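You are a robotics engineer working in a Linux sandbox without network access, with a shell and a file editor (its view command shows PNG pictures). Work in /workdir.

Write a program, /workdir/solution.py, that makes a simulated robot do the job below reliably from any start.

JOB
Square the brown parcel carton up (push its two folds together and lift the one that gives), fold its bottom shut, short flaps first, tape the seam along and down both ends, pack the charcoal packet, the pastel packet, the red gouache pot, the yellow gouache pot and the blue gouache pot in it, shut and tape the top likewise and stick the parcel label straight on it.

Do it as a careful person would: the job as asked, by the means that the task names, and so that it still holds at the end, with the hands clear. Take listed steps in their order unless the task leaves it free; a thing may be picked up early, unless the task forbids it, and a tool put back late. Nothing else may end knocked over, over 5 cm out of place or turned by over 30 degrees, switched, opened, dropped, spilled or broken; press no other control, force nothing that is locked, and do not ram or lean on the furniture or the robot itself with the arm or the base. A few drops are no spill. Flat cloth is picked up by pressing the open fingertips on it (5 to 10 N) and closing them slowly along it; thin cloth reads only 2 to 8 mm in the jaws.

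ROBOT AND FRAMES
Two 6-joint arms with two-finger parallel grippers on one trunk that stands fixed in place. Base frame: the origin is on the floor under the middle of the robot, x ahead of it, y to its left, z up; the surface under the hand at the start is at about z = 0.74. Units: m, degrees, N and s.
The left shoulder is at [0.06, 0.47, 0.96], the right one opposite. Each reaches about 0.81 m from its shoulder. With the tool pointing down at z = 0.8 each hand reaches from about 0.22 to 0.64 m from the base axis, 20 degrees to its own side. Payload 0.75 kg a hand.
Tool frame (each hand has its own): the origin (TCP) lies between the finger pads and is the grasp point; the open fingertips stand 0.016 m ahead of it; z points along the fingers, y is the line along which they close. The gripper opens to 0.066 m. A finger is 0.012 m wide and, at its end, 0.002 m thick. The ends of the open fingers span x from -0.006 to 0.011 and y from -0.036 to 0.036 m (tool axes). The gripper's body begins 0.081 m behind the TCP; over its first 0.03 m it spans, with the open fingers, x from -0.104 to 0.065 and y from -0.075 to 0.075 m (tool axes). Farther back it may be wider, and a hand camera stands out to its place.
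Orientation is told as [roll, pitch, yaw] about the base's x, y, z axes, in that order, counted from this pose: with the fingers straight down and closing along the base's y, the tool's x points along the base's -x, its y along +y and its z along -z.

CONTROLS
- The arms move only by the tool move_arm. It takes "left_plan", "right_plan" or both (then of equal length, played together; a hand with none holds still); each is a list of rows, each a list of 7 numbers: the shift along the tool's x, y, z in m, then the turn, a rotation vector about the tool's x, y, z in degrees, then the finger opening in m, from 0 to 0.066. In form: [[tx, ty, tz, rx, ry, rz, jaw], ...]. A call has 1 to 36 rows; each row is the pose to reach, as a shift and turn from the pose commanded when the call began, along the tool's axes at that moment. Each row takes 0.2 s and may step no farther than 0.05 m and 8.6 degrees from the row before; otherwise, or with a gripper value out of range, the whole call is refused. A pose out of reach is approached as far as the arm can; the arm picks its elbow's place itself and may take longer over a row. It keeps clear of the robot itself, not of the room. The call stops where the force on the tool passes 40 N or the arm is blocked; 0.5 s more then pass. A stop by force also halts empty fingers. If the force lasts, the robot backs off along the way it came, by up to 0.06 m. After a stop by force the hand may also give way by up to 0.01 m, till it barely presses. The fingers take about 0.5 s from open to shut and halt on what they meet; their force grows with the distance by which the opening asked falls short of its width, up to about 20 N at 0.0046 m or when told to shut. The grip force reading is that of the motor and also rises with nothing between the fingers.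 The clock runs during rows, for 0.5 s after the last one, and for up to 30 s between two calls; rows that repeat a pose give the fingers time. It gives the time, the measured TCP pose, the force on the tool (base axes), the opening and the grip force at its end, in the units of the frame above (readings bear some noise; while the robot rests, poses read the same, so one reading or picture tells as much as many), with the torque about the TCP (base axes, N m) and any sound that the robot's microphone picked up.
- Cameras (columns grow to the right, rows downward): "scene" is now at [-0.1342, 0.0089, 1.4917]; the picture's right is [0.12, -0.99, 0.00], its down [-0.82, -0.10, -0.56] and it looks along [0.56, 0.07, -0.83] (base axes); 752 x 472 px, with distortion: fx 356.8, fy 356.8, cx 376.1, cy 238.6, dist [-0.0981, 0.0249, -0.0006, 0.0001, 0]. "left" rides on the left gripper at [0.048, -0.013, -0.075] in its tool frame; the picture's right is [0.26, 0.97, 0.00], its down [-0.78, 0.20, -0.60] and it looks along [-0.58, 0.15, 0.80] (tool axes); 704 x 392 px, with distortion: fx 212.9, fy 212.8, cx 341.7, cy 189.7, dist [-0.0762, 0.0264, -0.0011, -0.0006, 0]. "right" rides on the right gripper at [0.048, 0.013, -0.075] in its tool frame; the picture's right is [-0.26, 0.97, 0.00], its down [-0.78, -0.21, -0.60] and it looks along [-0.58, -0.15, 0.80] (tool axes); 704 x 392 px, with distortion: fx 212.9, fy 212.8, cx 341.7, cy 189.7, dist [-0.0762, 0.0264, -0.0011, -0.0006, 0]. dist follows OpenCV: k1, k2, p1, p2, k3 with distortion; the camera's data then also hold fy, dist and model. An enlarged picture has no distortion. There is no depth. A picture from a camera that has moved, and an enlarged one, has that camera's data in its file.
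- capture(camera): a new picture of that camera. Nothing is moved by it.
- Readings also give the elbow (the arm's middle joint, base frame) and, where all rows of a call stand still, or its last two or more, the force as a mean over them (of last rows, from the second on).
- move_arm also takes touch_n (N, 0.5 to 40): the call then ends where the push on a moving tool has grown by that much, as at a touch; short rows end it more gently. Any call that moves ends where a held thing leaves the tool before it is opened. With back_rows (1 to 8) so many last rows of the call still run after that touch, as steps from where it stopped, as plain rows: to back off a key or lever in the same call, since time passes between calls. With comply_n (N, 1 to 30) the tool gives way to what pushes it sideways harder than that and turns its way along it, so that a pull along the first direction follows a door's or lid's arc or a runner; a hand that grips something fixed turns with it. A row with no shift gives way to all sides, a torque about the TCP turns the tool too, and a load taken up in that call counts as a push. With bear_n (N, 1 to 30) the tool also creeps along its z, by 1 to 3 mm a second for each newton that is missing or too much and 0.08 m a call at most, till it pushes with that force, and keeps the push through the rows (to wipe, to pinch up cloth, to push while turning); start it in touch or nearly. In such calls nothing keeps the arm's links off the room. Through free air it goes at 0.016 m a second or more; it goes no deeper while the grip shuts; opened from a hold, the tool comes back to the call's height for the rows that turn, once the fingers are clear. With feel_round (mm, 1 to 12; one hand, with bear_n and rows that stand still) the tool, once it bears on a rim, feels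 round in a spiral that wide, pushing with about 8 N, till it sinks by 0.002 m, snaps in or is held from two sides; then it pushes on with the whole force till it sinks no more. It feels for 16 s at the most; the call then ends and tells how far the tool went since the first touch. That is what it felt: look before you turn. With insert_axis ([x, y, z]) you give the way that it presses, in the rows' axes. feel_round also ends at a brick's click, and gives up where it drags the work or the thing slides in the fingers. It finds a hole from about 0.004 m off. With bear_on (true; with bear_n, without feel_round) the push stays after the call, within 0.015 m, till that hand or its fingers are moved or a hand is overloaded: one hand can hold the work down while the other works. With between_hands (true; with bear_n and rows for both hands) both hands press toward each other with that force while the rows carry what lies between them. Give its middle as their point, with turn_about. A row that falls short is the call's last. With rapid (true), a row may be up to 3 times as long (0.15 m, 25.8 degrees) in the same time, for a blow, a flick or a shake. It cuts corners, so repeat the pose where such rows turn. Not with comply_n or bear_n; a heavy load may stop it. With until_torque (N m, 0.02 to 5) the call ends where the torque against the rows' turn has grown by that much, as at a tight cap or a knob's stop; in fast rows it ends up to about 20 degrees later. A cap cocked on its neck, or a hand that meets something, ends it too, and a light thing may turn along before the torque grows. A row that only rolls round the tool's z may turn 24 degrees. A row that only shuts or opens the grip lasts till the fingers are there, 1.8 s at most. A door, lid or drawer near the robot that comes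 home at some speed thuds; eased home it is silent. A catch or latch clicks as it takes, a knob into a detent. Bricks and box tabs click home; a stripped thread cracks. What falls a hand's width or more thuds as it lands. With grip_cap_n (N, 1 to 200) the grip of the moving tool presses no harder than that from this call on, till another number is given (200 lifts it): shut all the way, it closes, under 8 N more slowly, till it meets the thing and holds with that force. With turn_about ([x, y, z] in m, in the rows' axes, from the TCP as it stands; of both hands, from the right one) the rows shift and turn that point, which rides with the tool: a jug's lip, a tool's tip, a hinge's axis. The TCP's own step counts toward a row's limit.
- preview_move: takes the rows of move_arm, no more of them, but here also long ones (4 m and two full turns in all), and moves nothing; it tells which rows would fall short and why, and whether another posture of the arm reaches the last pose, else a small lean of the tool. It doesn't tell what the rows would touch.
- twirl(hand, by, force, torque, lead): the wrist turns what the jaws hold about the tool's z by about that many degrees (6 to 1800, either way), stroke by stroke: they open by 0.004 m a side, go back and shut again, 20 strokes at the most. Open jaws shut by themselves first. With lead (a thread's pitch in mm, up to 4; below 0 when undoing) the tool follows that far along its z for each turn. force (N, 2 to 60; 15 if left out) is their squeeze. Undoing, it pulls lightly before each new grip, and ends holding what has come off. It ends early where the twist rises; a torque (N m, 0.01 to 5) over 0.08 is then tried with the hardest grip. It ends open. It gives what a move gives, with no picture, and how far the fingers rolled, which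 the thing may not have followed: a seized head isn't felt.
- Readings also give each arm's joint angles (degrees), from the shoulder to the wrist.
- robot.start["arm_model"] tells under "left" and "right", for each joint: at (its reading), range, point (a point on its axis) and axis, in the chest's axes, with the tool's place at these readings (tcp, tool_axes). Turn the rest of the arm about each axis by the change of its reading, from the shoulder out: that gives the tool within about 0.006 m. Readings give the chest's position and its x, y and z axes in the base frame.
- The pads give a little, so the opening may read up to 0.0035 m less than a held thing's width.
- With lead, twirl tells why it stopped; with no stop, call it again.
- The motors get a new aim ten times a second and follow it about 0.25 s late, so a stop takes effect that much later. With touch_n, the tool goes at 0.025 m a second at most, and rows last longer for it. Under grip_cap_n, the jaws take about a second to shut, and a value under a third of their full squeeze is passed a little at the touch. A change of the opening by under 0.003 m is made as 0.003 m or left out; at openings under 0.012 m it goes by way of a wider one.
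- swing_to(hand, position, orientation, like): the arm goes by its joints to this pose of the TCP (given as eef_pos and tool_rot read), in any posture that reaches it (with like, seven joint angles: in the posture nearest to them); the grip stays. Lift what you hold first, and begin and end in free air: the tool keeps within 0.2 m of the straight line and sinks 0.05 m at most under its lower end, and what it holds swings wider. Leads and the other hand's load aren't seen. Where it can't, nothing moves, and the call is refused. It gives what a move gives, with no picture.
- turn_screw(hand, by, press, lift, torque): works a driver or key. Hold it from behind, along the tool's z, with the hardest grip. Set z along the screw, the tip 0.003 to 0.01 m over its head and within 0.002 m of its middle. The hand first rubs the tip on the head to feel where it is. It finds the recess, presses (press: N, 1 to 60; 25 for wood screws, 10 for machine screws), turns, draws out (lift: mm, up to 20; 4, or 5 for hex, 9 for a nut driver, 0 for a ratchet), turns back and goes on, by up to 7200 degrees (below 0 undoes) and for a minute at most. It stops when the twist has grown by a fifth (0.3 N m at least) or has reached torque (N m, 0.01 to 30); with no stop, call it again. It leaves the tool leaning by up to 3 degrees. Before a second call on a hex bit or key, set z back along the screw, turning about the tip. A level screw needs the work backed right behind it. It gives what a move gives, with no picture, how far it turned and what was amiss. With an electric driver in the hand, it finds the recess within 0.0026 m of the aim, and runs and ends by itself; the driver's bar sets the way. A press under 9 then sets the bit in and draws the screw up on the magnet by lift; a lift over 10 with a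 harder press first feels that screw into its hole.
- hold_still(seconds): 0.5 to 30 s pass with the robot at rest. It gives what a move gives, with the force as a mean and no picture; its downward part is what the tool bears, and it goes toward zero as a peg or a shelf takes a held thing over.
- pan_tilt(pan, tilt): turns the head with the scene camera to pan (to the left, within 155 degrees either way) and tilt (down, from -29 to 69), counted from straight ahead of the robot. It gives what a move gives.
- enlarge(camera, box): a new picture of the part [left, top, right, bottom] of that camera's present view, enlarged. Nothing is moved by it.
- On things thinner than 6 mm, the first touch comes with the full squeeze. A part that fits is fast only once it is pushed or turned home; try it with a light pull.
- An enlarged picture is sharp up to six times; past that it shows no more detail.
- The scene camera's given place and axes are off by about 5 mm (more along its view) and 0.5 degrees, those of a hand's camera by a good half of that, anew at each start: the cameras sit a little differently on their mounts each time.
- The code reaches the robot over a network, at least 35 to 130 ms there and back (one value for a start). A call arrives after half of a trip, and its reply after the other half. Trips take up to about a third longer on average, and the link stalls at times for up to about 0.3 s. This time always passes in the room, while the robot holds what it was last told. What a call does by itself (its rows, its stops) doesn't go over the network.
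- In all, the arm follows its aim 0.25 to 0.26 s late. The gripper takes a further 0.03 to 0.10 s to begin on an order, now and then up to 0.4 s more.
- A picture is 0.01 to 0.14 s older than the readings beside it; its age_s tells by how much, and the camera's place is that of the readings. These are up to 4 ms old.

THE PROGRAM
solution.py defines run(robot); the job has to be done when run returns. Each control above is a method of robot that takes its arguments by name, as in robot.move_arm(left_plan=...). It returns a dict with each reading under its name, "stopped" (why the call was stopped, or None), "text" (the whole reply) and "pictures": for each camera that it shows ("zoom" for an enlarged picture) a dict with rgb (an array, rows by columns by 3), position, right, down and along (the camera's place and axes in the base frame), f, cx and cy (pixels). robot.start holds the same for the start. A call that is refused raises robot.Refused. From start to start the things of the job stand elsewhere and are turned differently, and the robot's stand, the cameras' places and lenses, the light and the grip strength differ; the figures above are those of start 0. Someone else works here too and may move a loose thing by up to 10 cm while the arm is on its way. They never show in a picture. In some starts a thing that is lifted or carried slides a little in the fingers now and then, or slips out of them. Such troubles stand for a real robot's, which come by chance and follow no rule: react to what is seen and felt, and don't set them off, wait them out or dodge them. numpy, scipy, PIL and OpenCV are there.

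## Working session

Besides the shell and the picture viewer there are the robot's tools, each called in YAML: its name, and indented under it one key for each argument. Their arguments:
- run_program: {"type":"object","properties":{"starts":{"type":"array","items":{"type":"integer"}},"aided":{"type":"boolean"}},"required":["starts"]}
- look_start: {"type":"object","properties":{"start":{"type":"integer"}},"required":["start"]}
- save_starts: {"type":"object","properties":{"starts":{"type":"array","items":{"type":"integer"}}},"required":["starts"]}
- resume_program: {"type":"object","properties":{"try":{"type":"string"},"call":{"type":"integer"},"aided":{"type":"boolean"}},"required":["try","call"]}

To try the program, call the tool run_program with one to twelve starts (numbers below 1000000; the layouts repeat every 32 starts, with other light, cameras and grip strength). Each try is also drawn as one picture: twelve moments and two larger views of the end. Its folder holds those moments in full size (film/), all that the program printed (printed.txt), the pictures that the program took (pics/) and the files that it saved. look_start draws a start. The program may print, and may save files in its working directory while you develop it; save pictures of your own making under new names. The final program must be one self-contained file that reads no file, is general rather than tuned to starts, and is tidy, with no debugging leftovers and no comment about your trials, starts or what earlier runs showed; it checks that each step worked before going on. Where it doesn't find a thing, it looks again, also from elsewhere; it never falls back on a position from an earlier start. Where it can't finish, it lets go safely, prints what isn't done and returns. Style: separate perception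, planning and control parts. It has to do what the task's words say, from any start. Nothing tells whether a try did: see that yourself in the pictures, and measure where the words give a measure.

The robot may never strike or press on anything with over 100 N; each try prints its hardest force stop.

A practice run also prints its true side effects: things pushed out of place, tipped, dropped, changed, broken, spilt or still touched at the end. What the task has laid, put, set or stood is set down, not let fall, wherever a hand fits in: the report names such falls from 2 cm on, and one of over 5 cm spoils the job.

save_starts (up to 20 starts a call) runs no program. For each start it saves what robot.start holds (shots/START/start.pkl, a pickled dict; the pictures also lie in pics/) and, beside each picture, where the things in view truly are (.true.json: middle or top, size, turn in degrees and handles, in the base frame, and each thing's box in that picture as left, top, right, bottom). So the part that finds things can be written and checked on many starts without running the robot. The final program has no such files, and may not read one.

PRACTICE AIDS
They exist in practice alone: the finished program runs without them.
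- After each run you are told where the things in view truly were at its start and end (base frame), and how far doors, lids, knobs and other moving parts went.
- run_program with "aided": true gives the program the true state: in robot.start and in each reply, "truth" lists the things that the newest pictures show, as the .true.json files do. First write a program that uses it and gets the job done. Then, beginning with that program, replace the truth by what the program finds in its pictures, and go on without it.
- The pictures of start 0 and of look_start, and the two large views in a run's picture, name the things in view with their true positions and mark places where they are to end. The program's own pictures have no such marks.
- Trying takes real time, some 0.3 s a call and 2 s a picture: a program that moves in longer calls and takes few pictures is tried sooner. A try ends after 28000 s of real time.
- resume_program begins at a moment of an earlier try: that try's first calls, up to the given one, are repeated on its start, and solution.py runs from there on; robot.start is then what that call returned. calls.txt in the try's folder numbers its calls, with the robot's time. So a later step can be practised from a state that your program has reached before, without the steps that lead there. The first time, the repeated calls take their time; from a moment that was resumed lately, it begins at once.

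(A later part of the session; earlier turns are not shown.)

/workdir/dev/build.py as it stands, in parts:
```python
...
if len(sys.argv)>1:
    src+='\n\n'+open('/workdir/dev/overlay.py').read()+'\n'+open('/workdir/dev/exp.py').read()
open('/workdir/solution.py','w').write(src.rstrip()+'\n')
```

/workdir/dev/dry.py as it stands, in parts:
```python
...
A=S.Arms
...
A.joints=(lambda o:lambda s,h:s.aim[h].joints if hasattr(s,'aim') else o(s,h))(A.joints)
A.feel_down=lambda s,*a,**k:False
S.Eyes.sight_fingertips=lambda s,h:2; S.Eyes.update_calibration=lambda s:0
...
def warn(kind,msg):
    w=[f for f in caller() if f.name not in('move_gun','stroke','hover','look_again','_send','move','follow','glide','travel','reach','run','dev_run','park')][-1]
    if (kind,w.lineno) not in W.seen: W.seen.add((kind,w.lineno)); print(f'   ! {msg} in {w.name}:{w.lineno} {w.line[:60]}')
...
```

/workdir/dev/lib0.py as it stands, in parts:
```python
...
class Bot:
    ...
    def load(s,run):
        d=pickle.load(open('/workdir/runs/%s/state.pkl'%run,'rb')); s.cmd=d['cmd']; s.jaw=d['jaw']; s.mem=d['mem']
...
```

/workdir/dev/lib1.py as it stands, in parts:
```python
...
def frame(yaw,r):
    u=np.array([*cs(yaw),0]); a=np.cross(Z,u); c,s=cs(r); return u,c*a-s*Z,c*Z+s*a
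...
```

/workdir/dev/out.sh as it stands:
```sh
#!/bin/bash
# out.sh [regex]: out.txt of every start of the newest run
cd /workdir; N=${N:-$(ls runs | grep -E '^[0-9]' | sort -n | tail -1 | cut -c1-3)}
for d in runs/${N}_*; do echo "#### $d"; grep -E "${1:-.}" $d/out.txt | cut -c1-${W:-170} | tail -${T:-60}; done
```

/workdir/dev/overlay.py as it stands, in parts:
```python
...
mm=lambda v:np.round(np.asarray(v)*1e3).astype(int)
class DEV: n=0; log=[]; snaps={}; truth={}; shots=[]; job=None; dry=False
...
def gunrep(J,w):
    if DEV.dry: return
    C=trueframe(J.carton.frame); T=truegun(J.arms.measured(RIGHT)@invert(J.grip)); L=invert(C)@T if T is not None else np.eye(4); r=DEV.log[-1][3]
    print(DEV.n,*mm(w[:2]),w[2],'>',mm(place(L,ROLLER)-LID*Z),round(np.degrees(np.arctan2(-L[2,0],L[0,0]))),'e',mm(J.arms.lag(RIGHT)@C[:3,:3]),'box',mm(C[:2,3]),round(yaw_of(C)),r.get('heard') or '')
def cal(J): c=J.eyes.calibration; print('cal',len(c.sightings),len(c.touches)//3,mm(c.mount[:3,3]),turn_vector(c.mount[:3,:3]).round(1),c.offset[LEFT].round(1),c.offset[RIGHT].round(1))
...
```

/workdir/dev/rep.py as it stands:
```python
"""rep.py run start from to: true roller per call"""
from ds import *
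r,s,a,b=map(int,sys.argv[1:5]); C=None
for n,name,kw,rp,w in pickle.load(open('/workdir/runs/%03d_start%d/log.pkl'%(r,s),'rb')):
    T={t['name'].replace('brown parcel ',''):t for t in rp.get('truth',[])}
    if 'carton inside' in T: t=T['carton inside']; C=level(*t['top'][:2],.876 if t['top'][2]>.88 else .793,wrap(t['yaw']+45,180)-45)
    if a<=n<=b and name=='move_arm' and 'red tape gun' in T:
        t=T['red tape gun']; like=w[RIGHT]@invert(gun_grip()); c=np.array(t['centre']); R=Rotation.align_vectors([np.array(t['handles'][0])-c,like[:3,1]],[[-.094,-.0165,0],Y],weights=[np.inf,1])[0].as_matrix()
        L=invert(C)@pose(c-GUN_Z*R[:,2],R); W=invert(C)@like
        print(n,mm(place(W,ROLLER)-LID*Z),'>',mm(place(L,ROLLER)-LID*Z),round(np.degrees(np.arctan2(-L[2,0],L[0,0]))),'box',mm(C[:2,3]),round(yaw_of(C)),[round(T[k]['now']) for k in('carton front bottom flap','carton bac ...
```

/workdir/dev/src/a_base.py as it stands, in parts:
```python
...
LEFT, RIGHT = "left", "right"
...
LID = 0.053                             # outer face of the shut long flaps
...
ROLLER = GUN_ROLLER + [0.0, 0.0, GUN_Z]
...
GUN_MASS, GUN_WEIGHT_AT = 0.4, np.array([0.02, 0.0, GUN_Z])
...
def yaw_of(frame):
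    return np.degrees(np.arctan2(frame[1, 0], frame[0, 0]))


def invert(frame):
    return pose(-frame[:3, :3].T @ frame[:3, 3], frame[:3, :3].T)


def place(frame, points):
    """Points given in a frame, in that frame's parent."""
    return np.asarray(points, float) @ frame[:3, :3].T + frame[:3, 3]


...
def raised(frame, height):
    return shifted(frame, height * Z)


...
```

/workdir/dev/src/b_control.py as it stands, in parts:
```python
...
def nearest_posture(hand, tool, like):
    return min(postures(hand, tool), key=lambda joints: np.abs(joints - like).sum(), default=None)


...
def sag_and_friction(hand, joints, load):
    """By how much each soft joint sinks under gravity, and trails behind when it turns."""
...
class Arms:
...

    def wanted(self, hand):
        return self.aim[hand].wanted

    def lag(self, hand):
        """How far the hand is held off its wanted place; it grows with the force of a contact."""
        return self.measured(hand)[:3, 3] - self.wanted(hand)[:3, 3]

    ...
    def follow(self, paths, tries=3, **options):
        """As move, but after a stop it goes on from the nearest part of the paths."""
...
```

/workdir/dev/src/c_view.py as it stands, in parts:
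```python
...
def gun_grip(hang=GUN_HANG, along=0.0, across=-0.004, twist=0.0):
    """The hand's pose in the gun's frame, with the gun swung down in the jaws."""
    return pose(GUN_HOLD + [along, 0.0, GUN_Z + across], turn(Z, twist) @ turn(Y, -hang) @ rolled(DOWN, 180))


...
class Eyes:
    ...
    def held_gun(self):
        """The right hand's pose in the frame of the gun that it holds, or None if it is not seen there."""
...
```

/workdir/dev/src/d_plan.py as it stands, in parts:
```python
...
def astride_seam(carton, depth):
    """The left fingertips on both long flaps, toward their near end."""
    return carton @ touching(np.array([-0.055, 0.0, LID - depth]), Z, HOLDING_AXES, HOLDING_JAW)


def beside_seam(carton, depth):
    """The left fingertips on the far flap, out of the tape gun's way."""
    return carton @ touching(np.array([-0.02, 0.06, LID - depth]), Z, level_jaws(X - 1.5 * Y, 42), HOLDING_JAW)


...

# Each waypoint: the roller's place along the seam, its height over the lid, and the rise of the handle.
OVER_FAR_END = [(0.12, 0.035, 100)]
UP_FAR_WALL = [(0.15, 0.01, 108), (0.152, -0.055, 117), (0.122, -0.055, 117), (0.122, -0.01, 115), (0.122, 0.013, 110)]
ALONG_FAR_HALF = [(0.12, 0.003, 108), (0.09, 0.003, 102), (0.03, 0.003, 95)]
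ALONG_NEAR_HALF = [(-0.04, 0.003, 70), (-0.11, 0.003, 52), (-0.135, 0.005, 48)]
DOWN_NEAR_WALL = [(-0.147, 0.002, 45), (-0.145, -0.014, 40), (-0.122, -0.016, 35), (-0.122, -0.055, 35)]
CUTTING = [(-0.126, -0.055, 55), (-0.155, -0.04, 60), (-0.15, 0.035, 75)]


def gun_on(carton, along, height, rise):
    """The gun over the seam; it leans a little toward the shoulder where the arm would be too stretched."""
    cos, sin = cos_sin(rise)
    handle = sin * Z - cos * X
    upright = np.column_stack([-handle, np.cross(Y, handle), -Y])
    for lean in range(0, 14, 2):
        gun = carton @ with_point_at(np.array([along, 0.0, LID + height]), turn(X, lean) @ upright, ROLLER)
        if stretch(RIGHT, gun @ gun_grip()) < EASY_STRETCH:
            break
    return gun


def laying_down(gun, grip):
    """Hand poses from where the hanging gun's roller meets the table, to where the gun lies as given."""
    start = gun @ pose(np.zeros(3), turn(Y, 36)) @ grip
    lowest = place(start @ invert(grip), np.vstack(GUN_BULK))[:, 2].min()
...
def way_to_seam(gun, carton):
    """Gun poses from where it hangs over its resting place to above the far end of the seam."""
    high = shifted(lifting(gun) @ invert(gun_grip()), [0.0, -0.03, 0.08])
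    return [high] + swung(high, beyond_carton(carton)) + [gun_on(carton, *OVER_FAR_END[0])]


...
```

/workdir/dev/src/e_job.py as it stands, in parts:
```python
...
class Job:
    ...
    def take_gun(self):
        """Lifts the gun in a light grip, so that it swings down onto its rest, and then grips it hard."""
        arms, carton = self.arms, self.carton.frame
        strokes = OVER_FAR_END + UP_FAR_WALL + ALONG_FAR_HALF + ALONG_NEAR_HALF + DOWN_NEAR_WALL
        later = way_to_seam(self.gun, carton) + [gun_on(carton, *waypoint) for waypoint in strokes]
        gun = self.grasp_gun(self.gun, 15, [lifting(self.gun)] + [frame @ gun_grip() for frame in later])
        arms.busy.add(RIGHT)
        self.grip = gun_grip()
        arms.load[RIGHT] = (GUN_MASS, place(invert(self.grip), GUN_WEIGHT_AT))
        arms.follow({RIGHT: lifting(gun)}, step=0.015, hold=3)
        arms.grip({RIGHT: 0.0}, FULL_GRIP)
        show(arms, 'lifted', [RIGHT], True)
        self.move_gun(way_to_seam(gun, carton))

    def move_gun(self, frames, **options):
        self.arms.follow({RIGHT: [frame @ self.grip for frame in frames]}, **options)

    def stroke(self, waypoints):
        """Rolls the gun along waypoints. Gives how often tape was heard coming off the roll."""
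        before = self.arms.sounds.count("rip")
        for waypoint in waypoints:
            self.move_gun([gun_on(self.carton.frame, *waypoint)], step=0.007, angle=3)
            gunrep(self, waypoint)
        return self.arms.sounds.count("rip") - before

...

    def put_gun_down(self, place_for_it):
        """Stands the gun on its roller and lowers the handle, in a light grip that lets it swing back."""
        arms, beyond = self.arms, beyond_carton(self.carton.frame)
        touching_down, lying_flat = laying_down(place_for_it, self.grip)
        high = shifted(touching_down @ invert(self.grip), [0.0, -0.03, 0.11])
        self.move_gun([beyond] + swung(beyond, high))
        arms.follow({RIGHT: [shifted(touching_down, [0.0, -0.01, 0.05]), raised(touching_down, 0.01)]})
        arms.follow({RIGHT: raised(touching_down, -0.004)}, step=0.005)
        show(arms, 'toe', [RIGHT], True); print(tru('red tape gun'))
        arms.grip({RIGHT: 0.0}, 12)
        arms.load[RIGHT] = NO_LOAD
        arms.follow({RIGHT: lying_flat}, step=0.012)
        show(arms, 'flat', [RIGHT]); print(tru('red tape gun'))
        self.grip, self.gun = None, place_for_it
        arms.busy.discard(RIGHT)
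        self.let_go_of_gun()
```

View /workdir/dev/a.png

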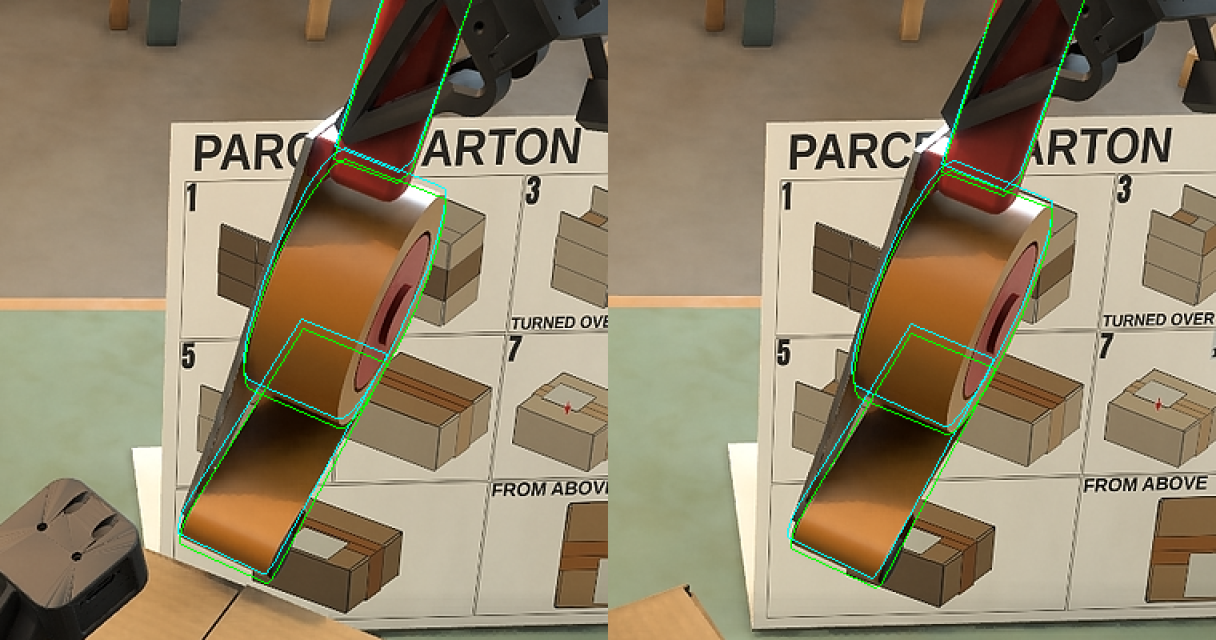

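```bash
cd /workdir
python3 - <<'E'
p='dev/src/d_plan.py'; s=open(p).read()
i=s.index('# Each waypoint: the roller'); j=s.index('def gun_on')
s=s[:i]+'''# Each waypoint: the roller's place along the seam, its height over the lid, and the rise of the handle.
OVER_FAR_END = (0.115, 0.04, 100)


@dataclass(frozen=True)
class Stroke:
    """The roller comes by some waypoints, feels its way to the carton, rolls along it and leaves it."""
    coming: tuple
    inward: tuple
    rolling: tuple
    leaving: tuple


UP_FAR_WALL = Stroke(((0.165, 0.035, 105), (0.168, -0.048, 117), (0.156, -0.048, 117)), (-1, 0, 0),
                     ((0, -0.01, 115), (0, 0.035, 110)), (OVER_FAR_END,))
ALONG_FAR_HALF = Stroke(((0.108, 0.042, 102), (0.108, 0.03, 102)), (0, -1, 0), ((0.02, 0, 95),), ())
ALONG_NEAR_HALF = Stroke(((0.03, 0.04, 80), (0.03, 0.03, 80)), (0, -1, 0),
                         ((-0.04, 0, 68), (-0.11, 0, 52), (-0.135, 0, 50)), ((-0.16, 0.01, 48),))
DOWN_NEAR_WALL = Stroke(((-0.168, -0.016, 38), (-0.156, -0.016, 35)), (1, 0, 0),
                        ((0, -0.052, 35), (0, -0.052, 55)), ((-0.16, -0.04, 60), (-0.158, 0.04, 75)))
STROKES = (UP_FAR_WALL, ALONG_FAR_HALF, ALONG_NEAR_HALF, DOWN_NEAR_WALL)


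'''+s[j:]
s=s.replace("*OVER_FAR_END[0]","*OVER_FAR_END")
open(p,'w').write(s)
p='dev/src/e_job.py'; s=open(p).read()
s=s.replace("        strokes = OVER_FAR_END + UP_FAR_WALL + ALONG_FAR_HALF + ALONG_NEAR_HALF + DOWN_NEAR_WALL\n","")
s=s.replace("for waypoint in strokes]","for stroke in STROKES for waypoint in stroke.coming]")
i=s.index('    def stroke(self'); j=s.index('    def put_gun_down')
s=s[:i]+'''    def roll(self, waypoints, **options):
        self.move_gun([gun_on(self.carton.frame, *waypoint) for waypoint in waypoints], **options)
        gunrep(self, np.array(waypoints[-1]))

    def stroke(self, stroke, force):
        """Lays tape along one face of the carton. Gives how often it was heard coming off the roll."""
        arms, inward = self.arms, np.array(stroke.inward, float)
        normal = -self.carton.frame[:3, :3] @ [inward[0], 0.0, inward[1]]
        heard = arms.sounds.count("rip")
        self.roll(stroke.coming[:-1], step=0.015)
        spot = np.array(stroke.coming[-1], float)
        self.roll([spot], step=0.005, hold=2)
        free = arms.force(RIGHT) @ normal
        for _ in range(14):
            missing = force - (arms.force(RIGHT) @ normal - free)
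            if missing < 0.5:
                break
            spot += inward * np.clip(0.0007 * missing, 0.002, 0.006)
            self.roll([spot], step=0.005, hold=2)
        for waypoint in stroke.rolling:
            self.roll([np.where(inward, spot, waypoint)], step=0.007, angle=3)
        if stroke.leaving:
            self.roll(stroke.leaving, step=0.012)
        return arms.sounds.count("rip") - heard

    def tape(self):
        arms, carton = self.arms, self.carton.frame
        self.grip = self.eyes.held_gun()
        self.stroke(UP_FAR_WALL, 8)
        self.stroke(ALONG_FAR_HALF, 8)
        arms.follow({LEFT: [raised(astride_seam(carton, 0.0), 0.02), beside_seam(carton, -0.02), beside_seam(carton, 0.016)]},
                    step=0.015)
        self.stroke(ALONG_NEAR_HALF, 8)
        self.stroke(DOWN_NEAR_WALL, 8)
        self.roll([(0.0, 0.045, 90), OVER_FAR_END])

'''+s[j:]
open(p,'w').write(s)
p='dev/src/b_control.py'; s=open(p).read()
s=s.replace('''    def wanted(self''','''    def force(self, hand):
        """The force on the tool; the joints' friction shows in it too."""
        return np.array(self.reading[hand + "_wrist_force"])

    def wanted(self''')
open(p,'w').write(s)
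p='dev/overlay.py'; s=open(p).read()
s=s.replace("print(DEV.n,*mm(w[:2]),w[2],","print(DEV.n,*mm(w[:2]),int(w[2]),").replace("'box',mm(C[:2,3]),round(yaw_of(C)),r.get","'F',*(J.arms.force(RIGHT)@C[:3,:3])[::2].round().astype(int),'b',*mm(C[:2,3]),round(yaw_of(C)),r.get")
s=s.replace("'>',mm(place(L,ROLLER)-LID*Z)","'>',*mm(place(L,ROLLER)-LID*Z)").replace("'e',mm(J.arms.lag(RIGHT)@C[:3,:3])","'e',*mm(J.arms.lag(RIGHT)@C[:3,:3])[::2]")
open(p,'w').write(s)
p='dev/dry.py'; s=open(p).read()
s=s.replace("A.feel_down=","""def _force(s,h):
    J=S.DEV.job
    if J.grip is None: return np.zeros(3)
    C=J.carton.frame; r=S.place(S.invert(C)@s.wanted(h)@S.invert(J.grip),S.ROLLER); dz=S.LID+.012-r[2]; du=S.END+.012-abs(r[0])
    return C[:3,:3]@(np.zeros(3) if min(dz,du)<0 else 900*dz*S.Z if dz<du else 700*du*np.sign(r[0])*S.X)
A.force=_force
A.feel_down=""").replace("f.name not in('move_gun',","f.name not in('roll','move_gun',")
open(p,'w').write(s)
E
python3 dev/build.py dev && python3 dev/dry.py | grep -v deck
```

```text
   ! right glides 15 mm from carton in take_gun:1475 self.move_gun(way_to_seam(gun, carton))
== gun @142 t=349.5
   ! right q3min 50 in tape:1508 self.stroke(UP_FAR_WALL, 8)
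   ! right q3min 50 in tape:1513 self.stroke(DOWN_NEAR_WALL, 8)
== taped @190 t=349.5
   ! right glides 15 mm from carton in put_gun_down:1521 self.move_gun([beyond] + swung(beyond, high))
== down @199 t=349.5
 t 141
```

resume_program:
  try: "048_start5"
  call: 131
  aided: true

```text
start 5: the program ran to its end; ended at 484 s after 61 calls; force stops 0; side effects: none; picture: runs/050_start5/film.png
truly, at the start (base frame, m): charcoal packet middle [0.528, 0.525, 0.76], turned -59.0 degrees; brown parcel carton inside top [0.344, 0.167, 0.828], turned -107.0 degrees; pastel packet middle [0.456, 0.481, 0.759], turned -59.0 degrees; red gouache pot middle [0.338, 0.357, 0.774], turned -59.0 degrees; yellow gouache pot middle [0.291, 0.434, 0.774], turned -59.0 degrees; blue gouache pot middle [0.379, 0.434, 0.774], turned -59.0 degrees; parcel label middle [0.418, -0.401, 0.815], turned -92.0 degrees; brown parcel carton back bottom flap middle [0.248, 0.018, 0.752], turned to 0.0 degrees (shut 90.0, open 0.0); brown parcel carton back wall middle [0.338, -0.009, 0.752], turned to 178.0 degrees (shut 90.0, open 0.0); brown parcel carton back top flap middle [0.428, -0.036, 0.752], turned to 0.0 degrees (shut 90.0, open 0.0); brown parcel carton front bottom flap middle [0.297, 0.181, 0.742], turned to 0.0 degrees (shut 90.0, open 0.0); brown parcel carton left bottom flap middle [0.311, 0.213, 0.749], turned to 0.0 degrees (shut 90.0, open 0.0); brown parcel carton left wall middle [0.397, 0.187, 0.749], turned to 2.0 degrees (shut 90.0, open 0.0); brown parcel carton front top flap middle [0.477, 0.127, 0.742], turned to 0.0 degrees (shut 90.0, open 0.0); brown parcel carton left top flap middle [0.483, 0.161, 0.749], turned to 0.0 degrees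 (shut 90.0, open 0.0); parcel goods board middle [0.421, 0.46, 0.744], turned -59.0 degrees
truly, at the end (base frame, m): brown parcel carton middle [0.327, -0.143, 0.876], turned -32.0 degrees; charcoal packet middle [0.528, 0.525, 0.76], turned -59.0 degrees; brown parcel carton inside top [0.372, -0.07, 0.921], turned -32.0 degrees; pastel packet middle [0.456, 0.481, 0.759], turned -59.0 degrees; red gouache pot middle [0.338, 0.357, 0.774], turned -59.0 degrees; blue gouache pot middle [0.379, 0.434, 0.774], turned -59.0 degrees; parcel label middle [0.418, -0.401, 0.815], turned -92.0 degrees; label feeder middle [0.444, -0.402, 0.777], turned -92.0 degrees; red tape gun middle [0.327, -0.283, 0.769], turned 6.0 degrees; brown parcel carton right bottom flap middle [0.437, -0.111, 0.919], turned to 95.0 degrees (shut 90.0, open 0.0); brown parcel carton right wall middle [0.474, -0.132, 0.876], turned to 91.6 degrees (shut 90.0, open 0.0); brown parcel carton front bottom flap middle [0.349, -0.107, 0.927], turned to 90.2 degrees (shut 90.0, open 0.0); parcel goods board middle [0.421, 0.46, 0.744], turned -59.0 degrees; carton leaflet middle [0.724, -0.317, 0.873], turned -88.0 degrees
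truly, parts that move: brown parcel carton back bottom flap turns from 90 (shut) to 0 (open) degrees: 0 at the start, 0 to 90.5 on the way, 90.4 at the end; brown parcel carton back wall turns from 90 (shut) to 0 (open) degrees: 178 at the start, 87.9 to 178 on the way, 88.4 at the end; brown parcel carton back top flap turns from 90 (shut) to 0 (open) degrees: 0 at the start, 0 to 0 on the way, 0 at the end; brown parcel carton front bottom flap turns from 90 (shut) to 0 (open) degrees: 0 at the start, 0 to 90.5 on the way, 90.2 at the end; brown parcel carton left bottom flap turns from 90 (shut) to 0 (open) degrees: 0 at the start, 0 to 95.4 on the way, 95.4 at the end; brown parcel carton left wall turns from 90 (shut) to 0 (open) degrees: 2 at the start, 2 to 92.1 on the way, 91.6 at the end; brown parcel carton front top flap turns from 90 (shut) to 0 (open) degrees: 0 at the start, 0 to 2.1 on the way, 1.9 at the end; brown parcel carton left top flap turns from 90 (shut) to 0 (open) degrees: 0 at the start, 0 to 0 on the way, 0 at the end
```

```bash
cd /workdir && T=80 dev/out.sh
```

```text
#### runs/050_start5
restored 048_start5 long 0.0
   seen [380 -68] [-31.  95.  94.  90.  90.] 0.79 0.93 | true in [373 -70 921] y-32.0
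[140] lifted r p[ 287 -317  955] e[0 1 2] w22 q[  34  -12  124    0   68 -154]
== gun @142 t=384.9
   gun 49 [-2 -3] -1 0.92 0.64 roller err [ 3 -2  4]
144 168 -48 117 > 170 7 -54 117 e -1 -2 F -14 -7 b 372 -71 -32 
145 156 -48 117 > 155 6 -53 118 e -1 -3 F -13 -8 b 372 -71 -32 
146 150 -48 117 > 153 3 -59 117 e 2 -8 F 19 -1 b 372 -71 -32 
147 150 -10 115 > 151 4 -21 116 e 0 -8 F 4 -7 b 372 -71 -32 
148 150 35 110 > 152 6 24 111 e 1 -8 F 6 -6 b 372 -71 -32 
149 115 40 100 > 118 6 33 101 e 2 -5 F 5 -6 b 372 -71 -32 
150 108 42 102 > 110 3 39 102 e 1 -1 F -11 -13 b 372 -71 -32 
151 108 30 102 > 110 5 26 102 e 0 -2 F -10 -14 b 372 -71 -32 
152 108 24 102 > 110 4 15 102 e 1 -8 F 11 2 b 372 -71 -32 
153 20 24 95 > 22 2 16 96 e 2 -7 F 7 3 b 372 -71 -32 
155 30 40 80 > 31 1 34 81 e 0 -4 F 2 5 b 373 -68 -32 
156 30 30 80 > 31 3 28 80 e -1 0 F 3 5 b 373 -69 -32 
157 30 24 80 > 32 4 23 80 e -1 1 F 3 5 b 372 -70 -32 
158 30 19 80 > 31 3 18 80 e -1 1 F 3 5 b 372 -70 -32 
159 30 13 80 > 31 3 12 80 e -1 0 F 2 5 b 372 -70 -32 
160 30 8 80 > 30 4 11 81 e -1 5 F 3 6 b 372 -70 -32 rip
161 30 3 80 > 31 4 11 80 e -2 9 F 1 8 b 372 -70 -32 
162 30 0 80 > 32 3 11 80 e -2 12 F 2 9 b 372 -70 -32 
163 30 -2 80 > 31 4 11 80 e -2 15 F 2 10 b 372 -70 -32 
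164 30 -4 80 > 31 4 11 80 e -2 17 F 2 11 b 372 -70 -32 
165 30 -6 80 > 29 3 11 81 e -2 19 F 2 11 b 372 -70 -32 
166 30 -8 80 > 29 3 11 81 e -2 21 F 1 12 b 372 -70 -32 
167 30 -10 80 > 29 3 11 81 e -2 23 F 1 13 b 372 -70 -32 
168 -40 -10 68 > -7 -4 12 60 e 5 15 F 5 1 b 372 -70 -32 rip
169 -110 -10 52 > -81 -8 12 44 e 4 8 F 8 -3 b 372 -70 -32 rip, rip, rip
170 -135 -10 50 > -107 -7 12 42 e 4 7 F 9 -2 b 372 -70 -32 rip
171 -160 10 48 > -164 -2 2 51 e 0 -3 F 11 -10 b 372 -70 -32 
172 -168 -16 38 > -173 -4 -24 41 e -1 -2 F 14 -7 b 372 -70 -32 
173 -156 -16 35 > -160 -5 -25 38 e 0 -3 F -2 1 b 372 -70 -32 
174 -150 -16 35 > -152 -3 -27 37 e -1 -6 F -14 -3 b 372 -70 -32 
175 -150 -52 35 > -155 -3 -62 39 e 0 -2 F -2 1 b 372 -70 -32 
176 -150 -52 55 > -156 -4 -63 58 e -1 -6 F -11 -2 b 372 -70 -32 
177 -158 40 75 > -165 -1 33 78 e -1 -5 F -1 -10 b 372 -70 -32 
178 115 40 100 > 114 4 34 101 e 1 -4 F -11 -14 b 372 -70 -32 snap
== taped @178 t=451.0
   gun 54 [-56  -4] -19 0.91 0.72 roller err [-75 -64  15]
[183] toe r p[ 286 -305  874] e[-1  0 -1] w22 q[  42   -8  139  -13   40 -134]
red tape gun [ 332 -283  851] y5.0 t36
[185] flat r p[ 286 -306  762] e[1 0 2] w22
red tape gun [ 327 -283  769] y6.0 t0
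== down @187 t=472.0
red tape gun [ 327 -283  769] y6.0 t0
   seen [378 -69] [-30.  95.  97.  91.  91.] 1.0 0.94 | true in [372 -70 921] y-32.0
   T fb=90 rb=95 rw=91
```

```bash
cd /workdir/dev && cat > t4.py <<'E'
from ds import *
L=pickle.load(open('/workdir/runs/050_start5/log.pkl','rb')); off=np.array([-.9,0,-.1,1.5,-.1,-1.]); prev=None
for (n,name,kw,rp,w),nx in zip(L,L[1:]):
    q=np.delete(rp['right_joint angles'],2)+off if 'right_joint angles' in rp else None
    if q is None or name!='move_arm' or not 139<n<184: continue
    a=nearest_posture(RIGHT,nx[4][RIGHT],q); d=a-prev if prev is not None else a*0; prev=a
    if n in range(159,171): continue
    ld=(.4,place(invert(gun_grip()),GUN_WEIGHT_AT)); s,f=sag_and_friction(RIGHT,a,ld)
    print(n,'err',(q-a)[:5].round(1),'dir',d[:5].round(1),'sag',s[1:5].round(1),'fr',f[1:3].round(1))
E
python3 t4.py
```

```text
140 err [ 0.3  0.1 -0.4 -0.1  0.1] dir [ 0. -0.  0.  0.  0.] sag [-0.9 -0.4 -0.  -0.1] fr [0.9 0.5]
141 err [-17.5  24.3 -54.   31.3  29.1] dir [0. 0. 0. 0. 0.] sag [-0.9 -0.4 -0.  -0.1] fr [0.9 0.5]
142 err [ 0.   0.2  0.4  0.1 -0.1] dir [-11.7  34.9 -72.4  32.9   6.4] sag [-1.7 -0.5  0.4 -0.2] fr [1.1 0.5]
144 err [ 0.1  0.   0.2 -0.5 -0.3] dir [-15.2  17.3   0.4  25.5   3.2] sag [-1.9 -0.5  0.7 -0. ] fr [1.2 0.5]
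145 err [ 0.  -0.   0.7 -0.  -0.4] dir [ 2.3  0.6 -3.4 -4.3  1. ] sag [-1.9 -0.5  0.7 -0. ] fr [1.2 0.5]
146 err [-0.1  1.1 -0.5 -0.4  0.2] dir [ 0.4 -1.3  2.3  0.1 -0.9] sag [-1.9 -0.5  0.7 -0. ] fr [1.2 0.5]
147 err [ 0.2  1.  -0.4 -0.4  0.1] dir [-0.1 -3.9 -0.4 -0.1  0.8] sag [-1.9 -0.5  0.7 -0.1] fr [1.2 0.5]
148 err [ 0.2  0.6  0.5 -0.4 -0.4] dir [ 0.9 -6.4  0.7 -2.2 -0.9] sag [-1.8 -0.5  0.6 -0.1] fr [1.1 0.5]
149 err [-0.1  0.5  0.4  0.1 -0.4] dir [ 11.3  -6.5   0.9 -17.8  -3.2] sag [-1.7 -0.5  0.4 -0.2] fr [1.1 0.5]
150 err [-0.   0.4 -0.5 -0.4  0.4] dir [-0.4  0.7 -0.8  1.5  1.2] sag [-1.7 -0.5  0.4 -0.2] fr [1.1 0.5]
151 err [-0.   0.3 -0.2 -0.3  0.2] dir [ 0.8  2.  -1.8 -1.7  0.9] sag [-1.7 -0.5  0.4 -0.2] fr [1.1 0.5]
152 err [ 0.1  0.5  0.5 -0.4 -0.4] dir [-0.  -0.4  1.8  0.2 -1.1] sag [-1.7 -0.5  0.4 -0.2] fr [1.1 0.5]
153 err [-0.2  0.8 -0.   0.2  0.1] dir [ 15.3 -12.4  15.8 -13.8 -10.8] sag [-1.6 -0.5  0.2 -0.3] fr [1.1 0.6]
154 err [-0.1 -0.   0.2  0.1 -0.1] dir [0. 0. 0. 0. 0.] sag [-1.6 -0.5  0.2 -0.3] fr [1.1 0.6]
155 err [-0.   0.6 -0.1  0.1 -0. ] dir [ 10.9  -4.    1.3 -20.1  -2.9] sag [-1.5 -0.5 -0.  -0.3] fr [1.  0.6]
156 err [ 0.2  0.4 -0.3 -0.3 -0.2] dir [ 0.  -0.5  2.6  0.  -2.1] sag [-1.5 -0.5 -0.  -0.3] fr [1.  0.6]
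157 err [ 0.2  0.4 -0.5 -0.4 -0. ] dir [ 0.  -0.2  1.4  0.  -1.2] sag [-1.5 -0.5 -0.  -0.3] fr [1.  0.6]
158 err [ 0.2  0.2 -0.4 -0.4 -0. ] dir [ 0.  -0.2  1.3  0.  -1.1] sag [-1.5 -0.5 -0.  -0.3] fr [1.  0.6]
171 err [-0.1  0.1  0.2  0.3 -0.1] dir [  3.4   4.8 -10.3  -0.9   6.7] sag [-1.7 -0.5 -0.7 -0.1] fr [1.1 0.5]
172 err [ 0.   0.3 -0.2  0.5  0.2] dir [ 4.7  8.7 -2.1 -8.1  3.8] sag [-1.8 -0.4 -0.8  0. ] fr [1.1 0.5]
173 err [-0.   0.2  0.1  0.4  0.1] dir [ 0.   0.3  2.1 -2.3  0. ] sag [-1.8 -0.4 -0.8  0. ] fr [1.1 0.5]
174 err [-0.1  0.5  0.2  0.2 -0.2] dir [-0.5 -0.9  1.6 -0.1 -0.7] sag [-1.8 -0.4 -0.8  0. ] fr [1.1 0.5]
175 err [-0.2  0.3 -0.4  0.5  0.1] dir [ 0.   1.3  4.7 -0.8 -2.6] sag [-1.8 -0.4 -0.8  0.1] fr [1.1 0.5]
176 err [ 0.1  0.7  0.2 -0.   0.1] dir [ -8.7 -15.   10.3  14.3 -13.4] sag [-1.6 -0.5 -0.6 -0. ] fr [1.1 0.5]
177 err [ 0.1  0.7 -0.2  0.   0.2] dir [-12.5  -8.8 -12.1  25.2   2.3] sag [-1.5 -0.5 -0.4 -0.2] fr [1.1 0.5]
178 err [-0.  -0.   0.6 -0.3 -0.2] dir [-57.7  10.  -11.3  59.5   5. ] sag [-1.7 -0.5  0.4 -0.2] fr [1.1 0.5]
180 err [ -3.1 -10.9  18.8  -4.6  15.4] dir [0. 0. 0. 0. 0.] sag [-1.7 -0.5  0.4 -0.2] fr [1.1 0.5]
181 err [ 0.1  0.5  0.1  0.  -0.2] dir [ 14.5 -46.3  75.9 -42.2  -9.6] sag [-0.8 -0.5 -0.1 -0.2] fr [0.8 0.5]
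182 err [ 0.   0.4  0.  -0.1 -0.1] dir [  5.7  13.4   9.5  -4.3 -21.7] sag [-0.9 -0.4 -0.1 -0.1] fr [0.9 0.5]
183 err [ 0.1  0.3 -0.  -0.   0. ] dir [ 0.   2.1  1.3 -0.8 -3.3] sag [-0.9 -0.4 -0.1 -0.1] fr [0.9 0.5]
```

```bash
cd /workdir; wc -l dev/src/*.py dev/*.py
```

```text
   145 dev/src/a_base.py
   346 dev/src/b_control.py
   492 dev/src/c_view.py
   253 dev/src/d_plan.py
   295 dev/src/e_job.py
    30 dev/armfit.py
     6 dev/build.py
    40 dev/design.py
    80 dev/dry.py
     0 dev/dry_patch.py
    54 dev/ds.py
     8 dev/exp.py
    17 dev/fit1.py
    27 dev/fit2.py
    21 dev/lay.py
     8 dev/lg.py
   152 dev/lib0.py
   158 dev/lib1.py
    19 dev/mont.py
    14 dev/ortho.py
    89 dev/overlay.py
    10 dev/rep.py
     9 dev/s1.py
    19 dev/t1.py
     5 dev/t2.py
    14 dev/t3.py
     9 dev/t4.py
    20 dev/t_things.py
    14 dev/tile.py
    52 dev/tips.py
    35 dev/tips2.py
  2441 total
```

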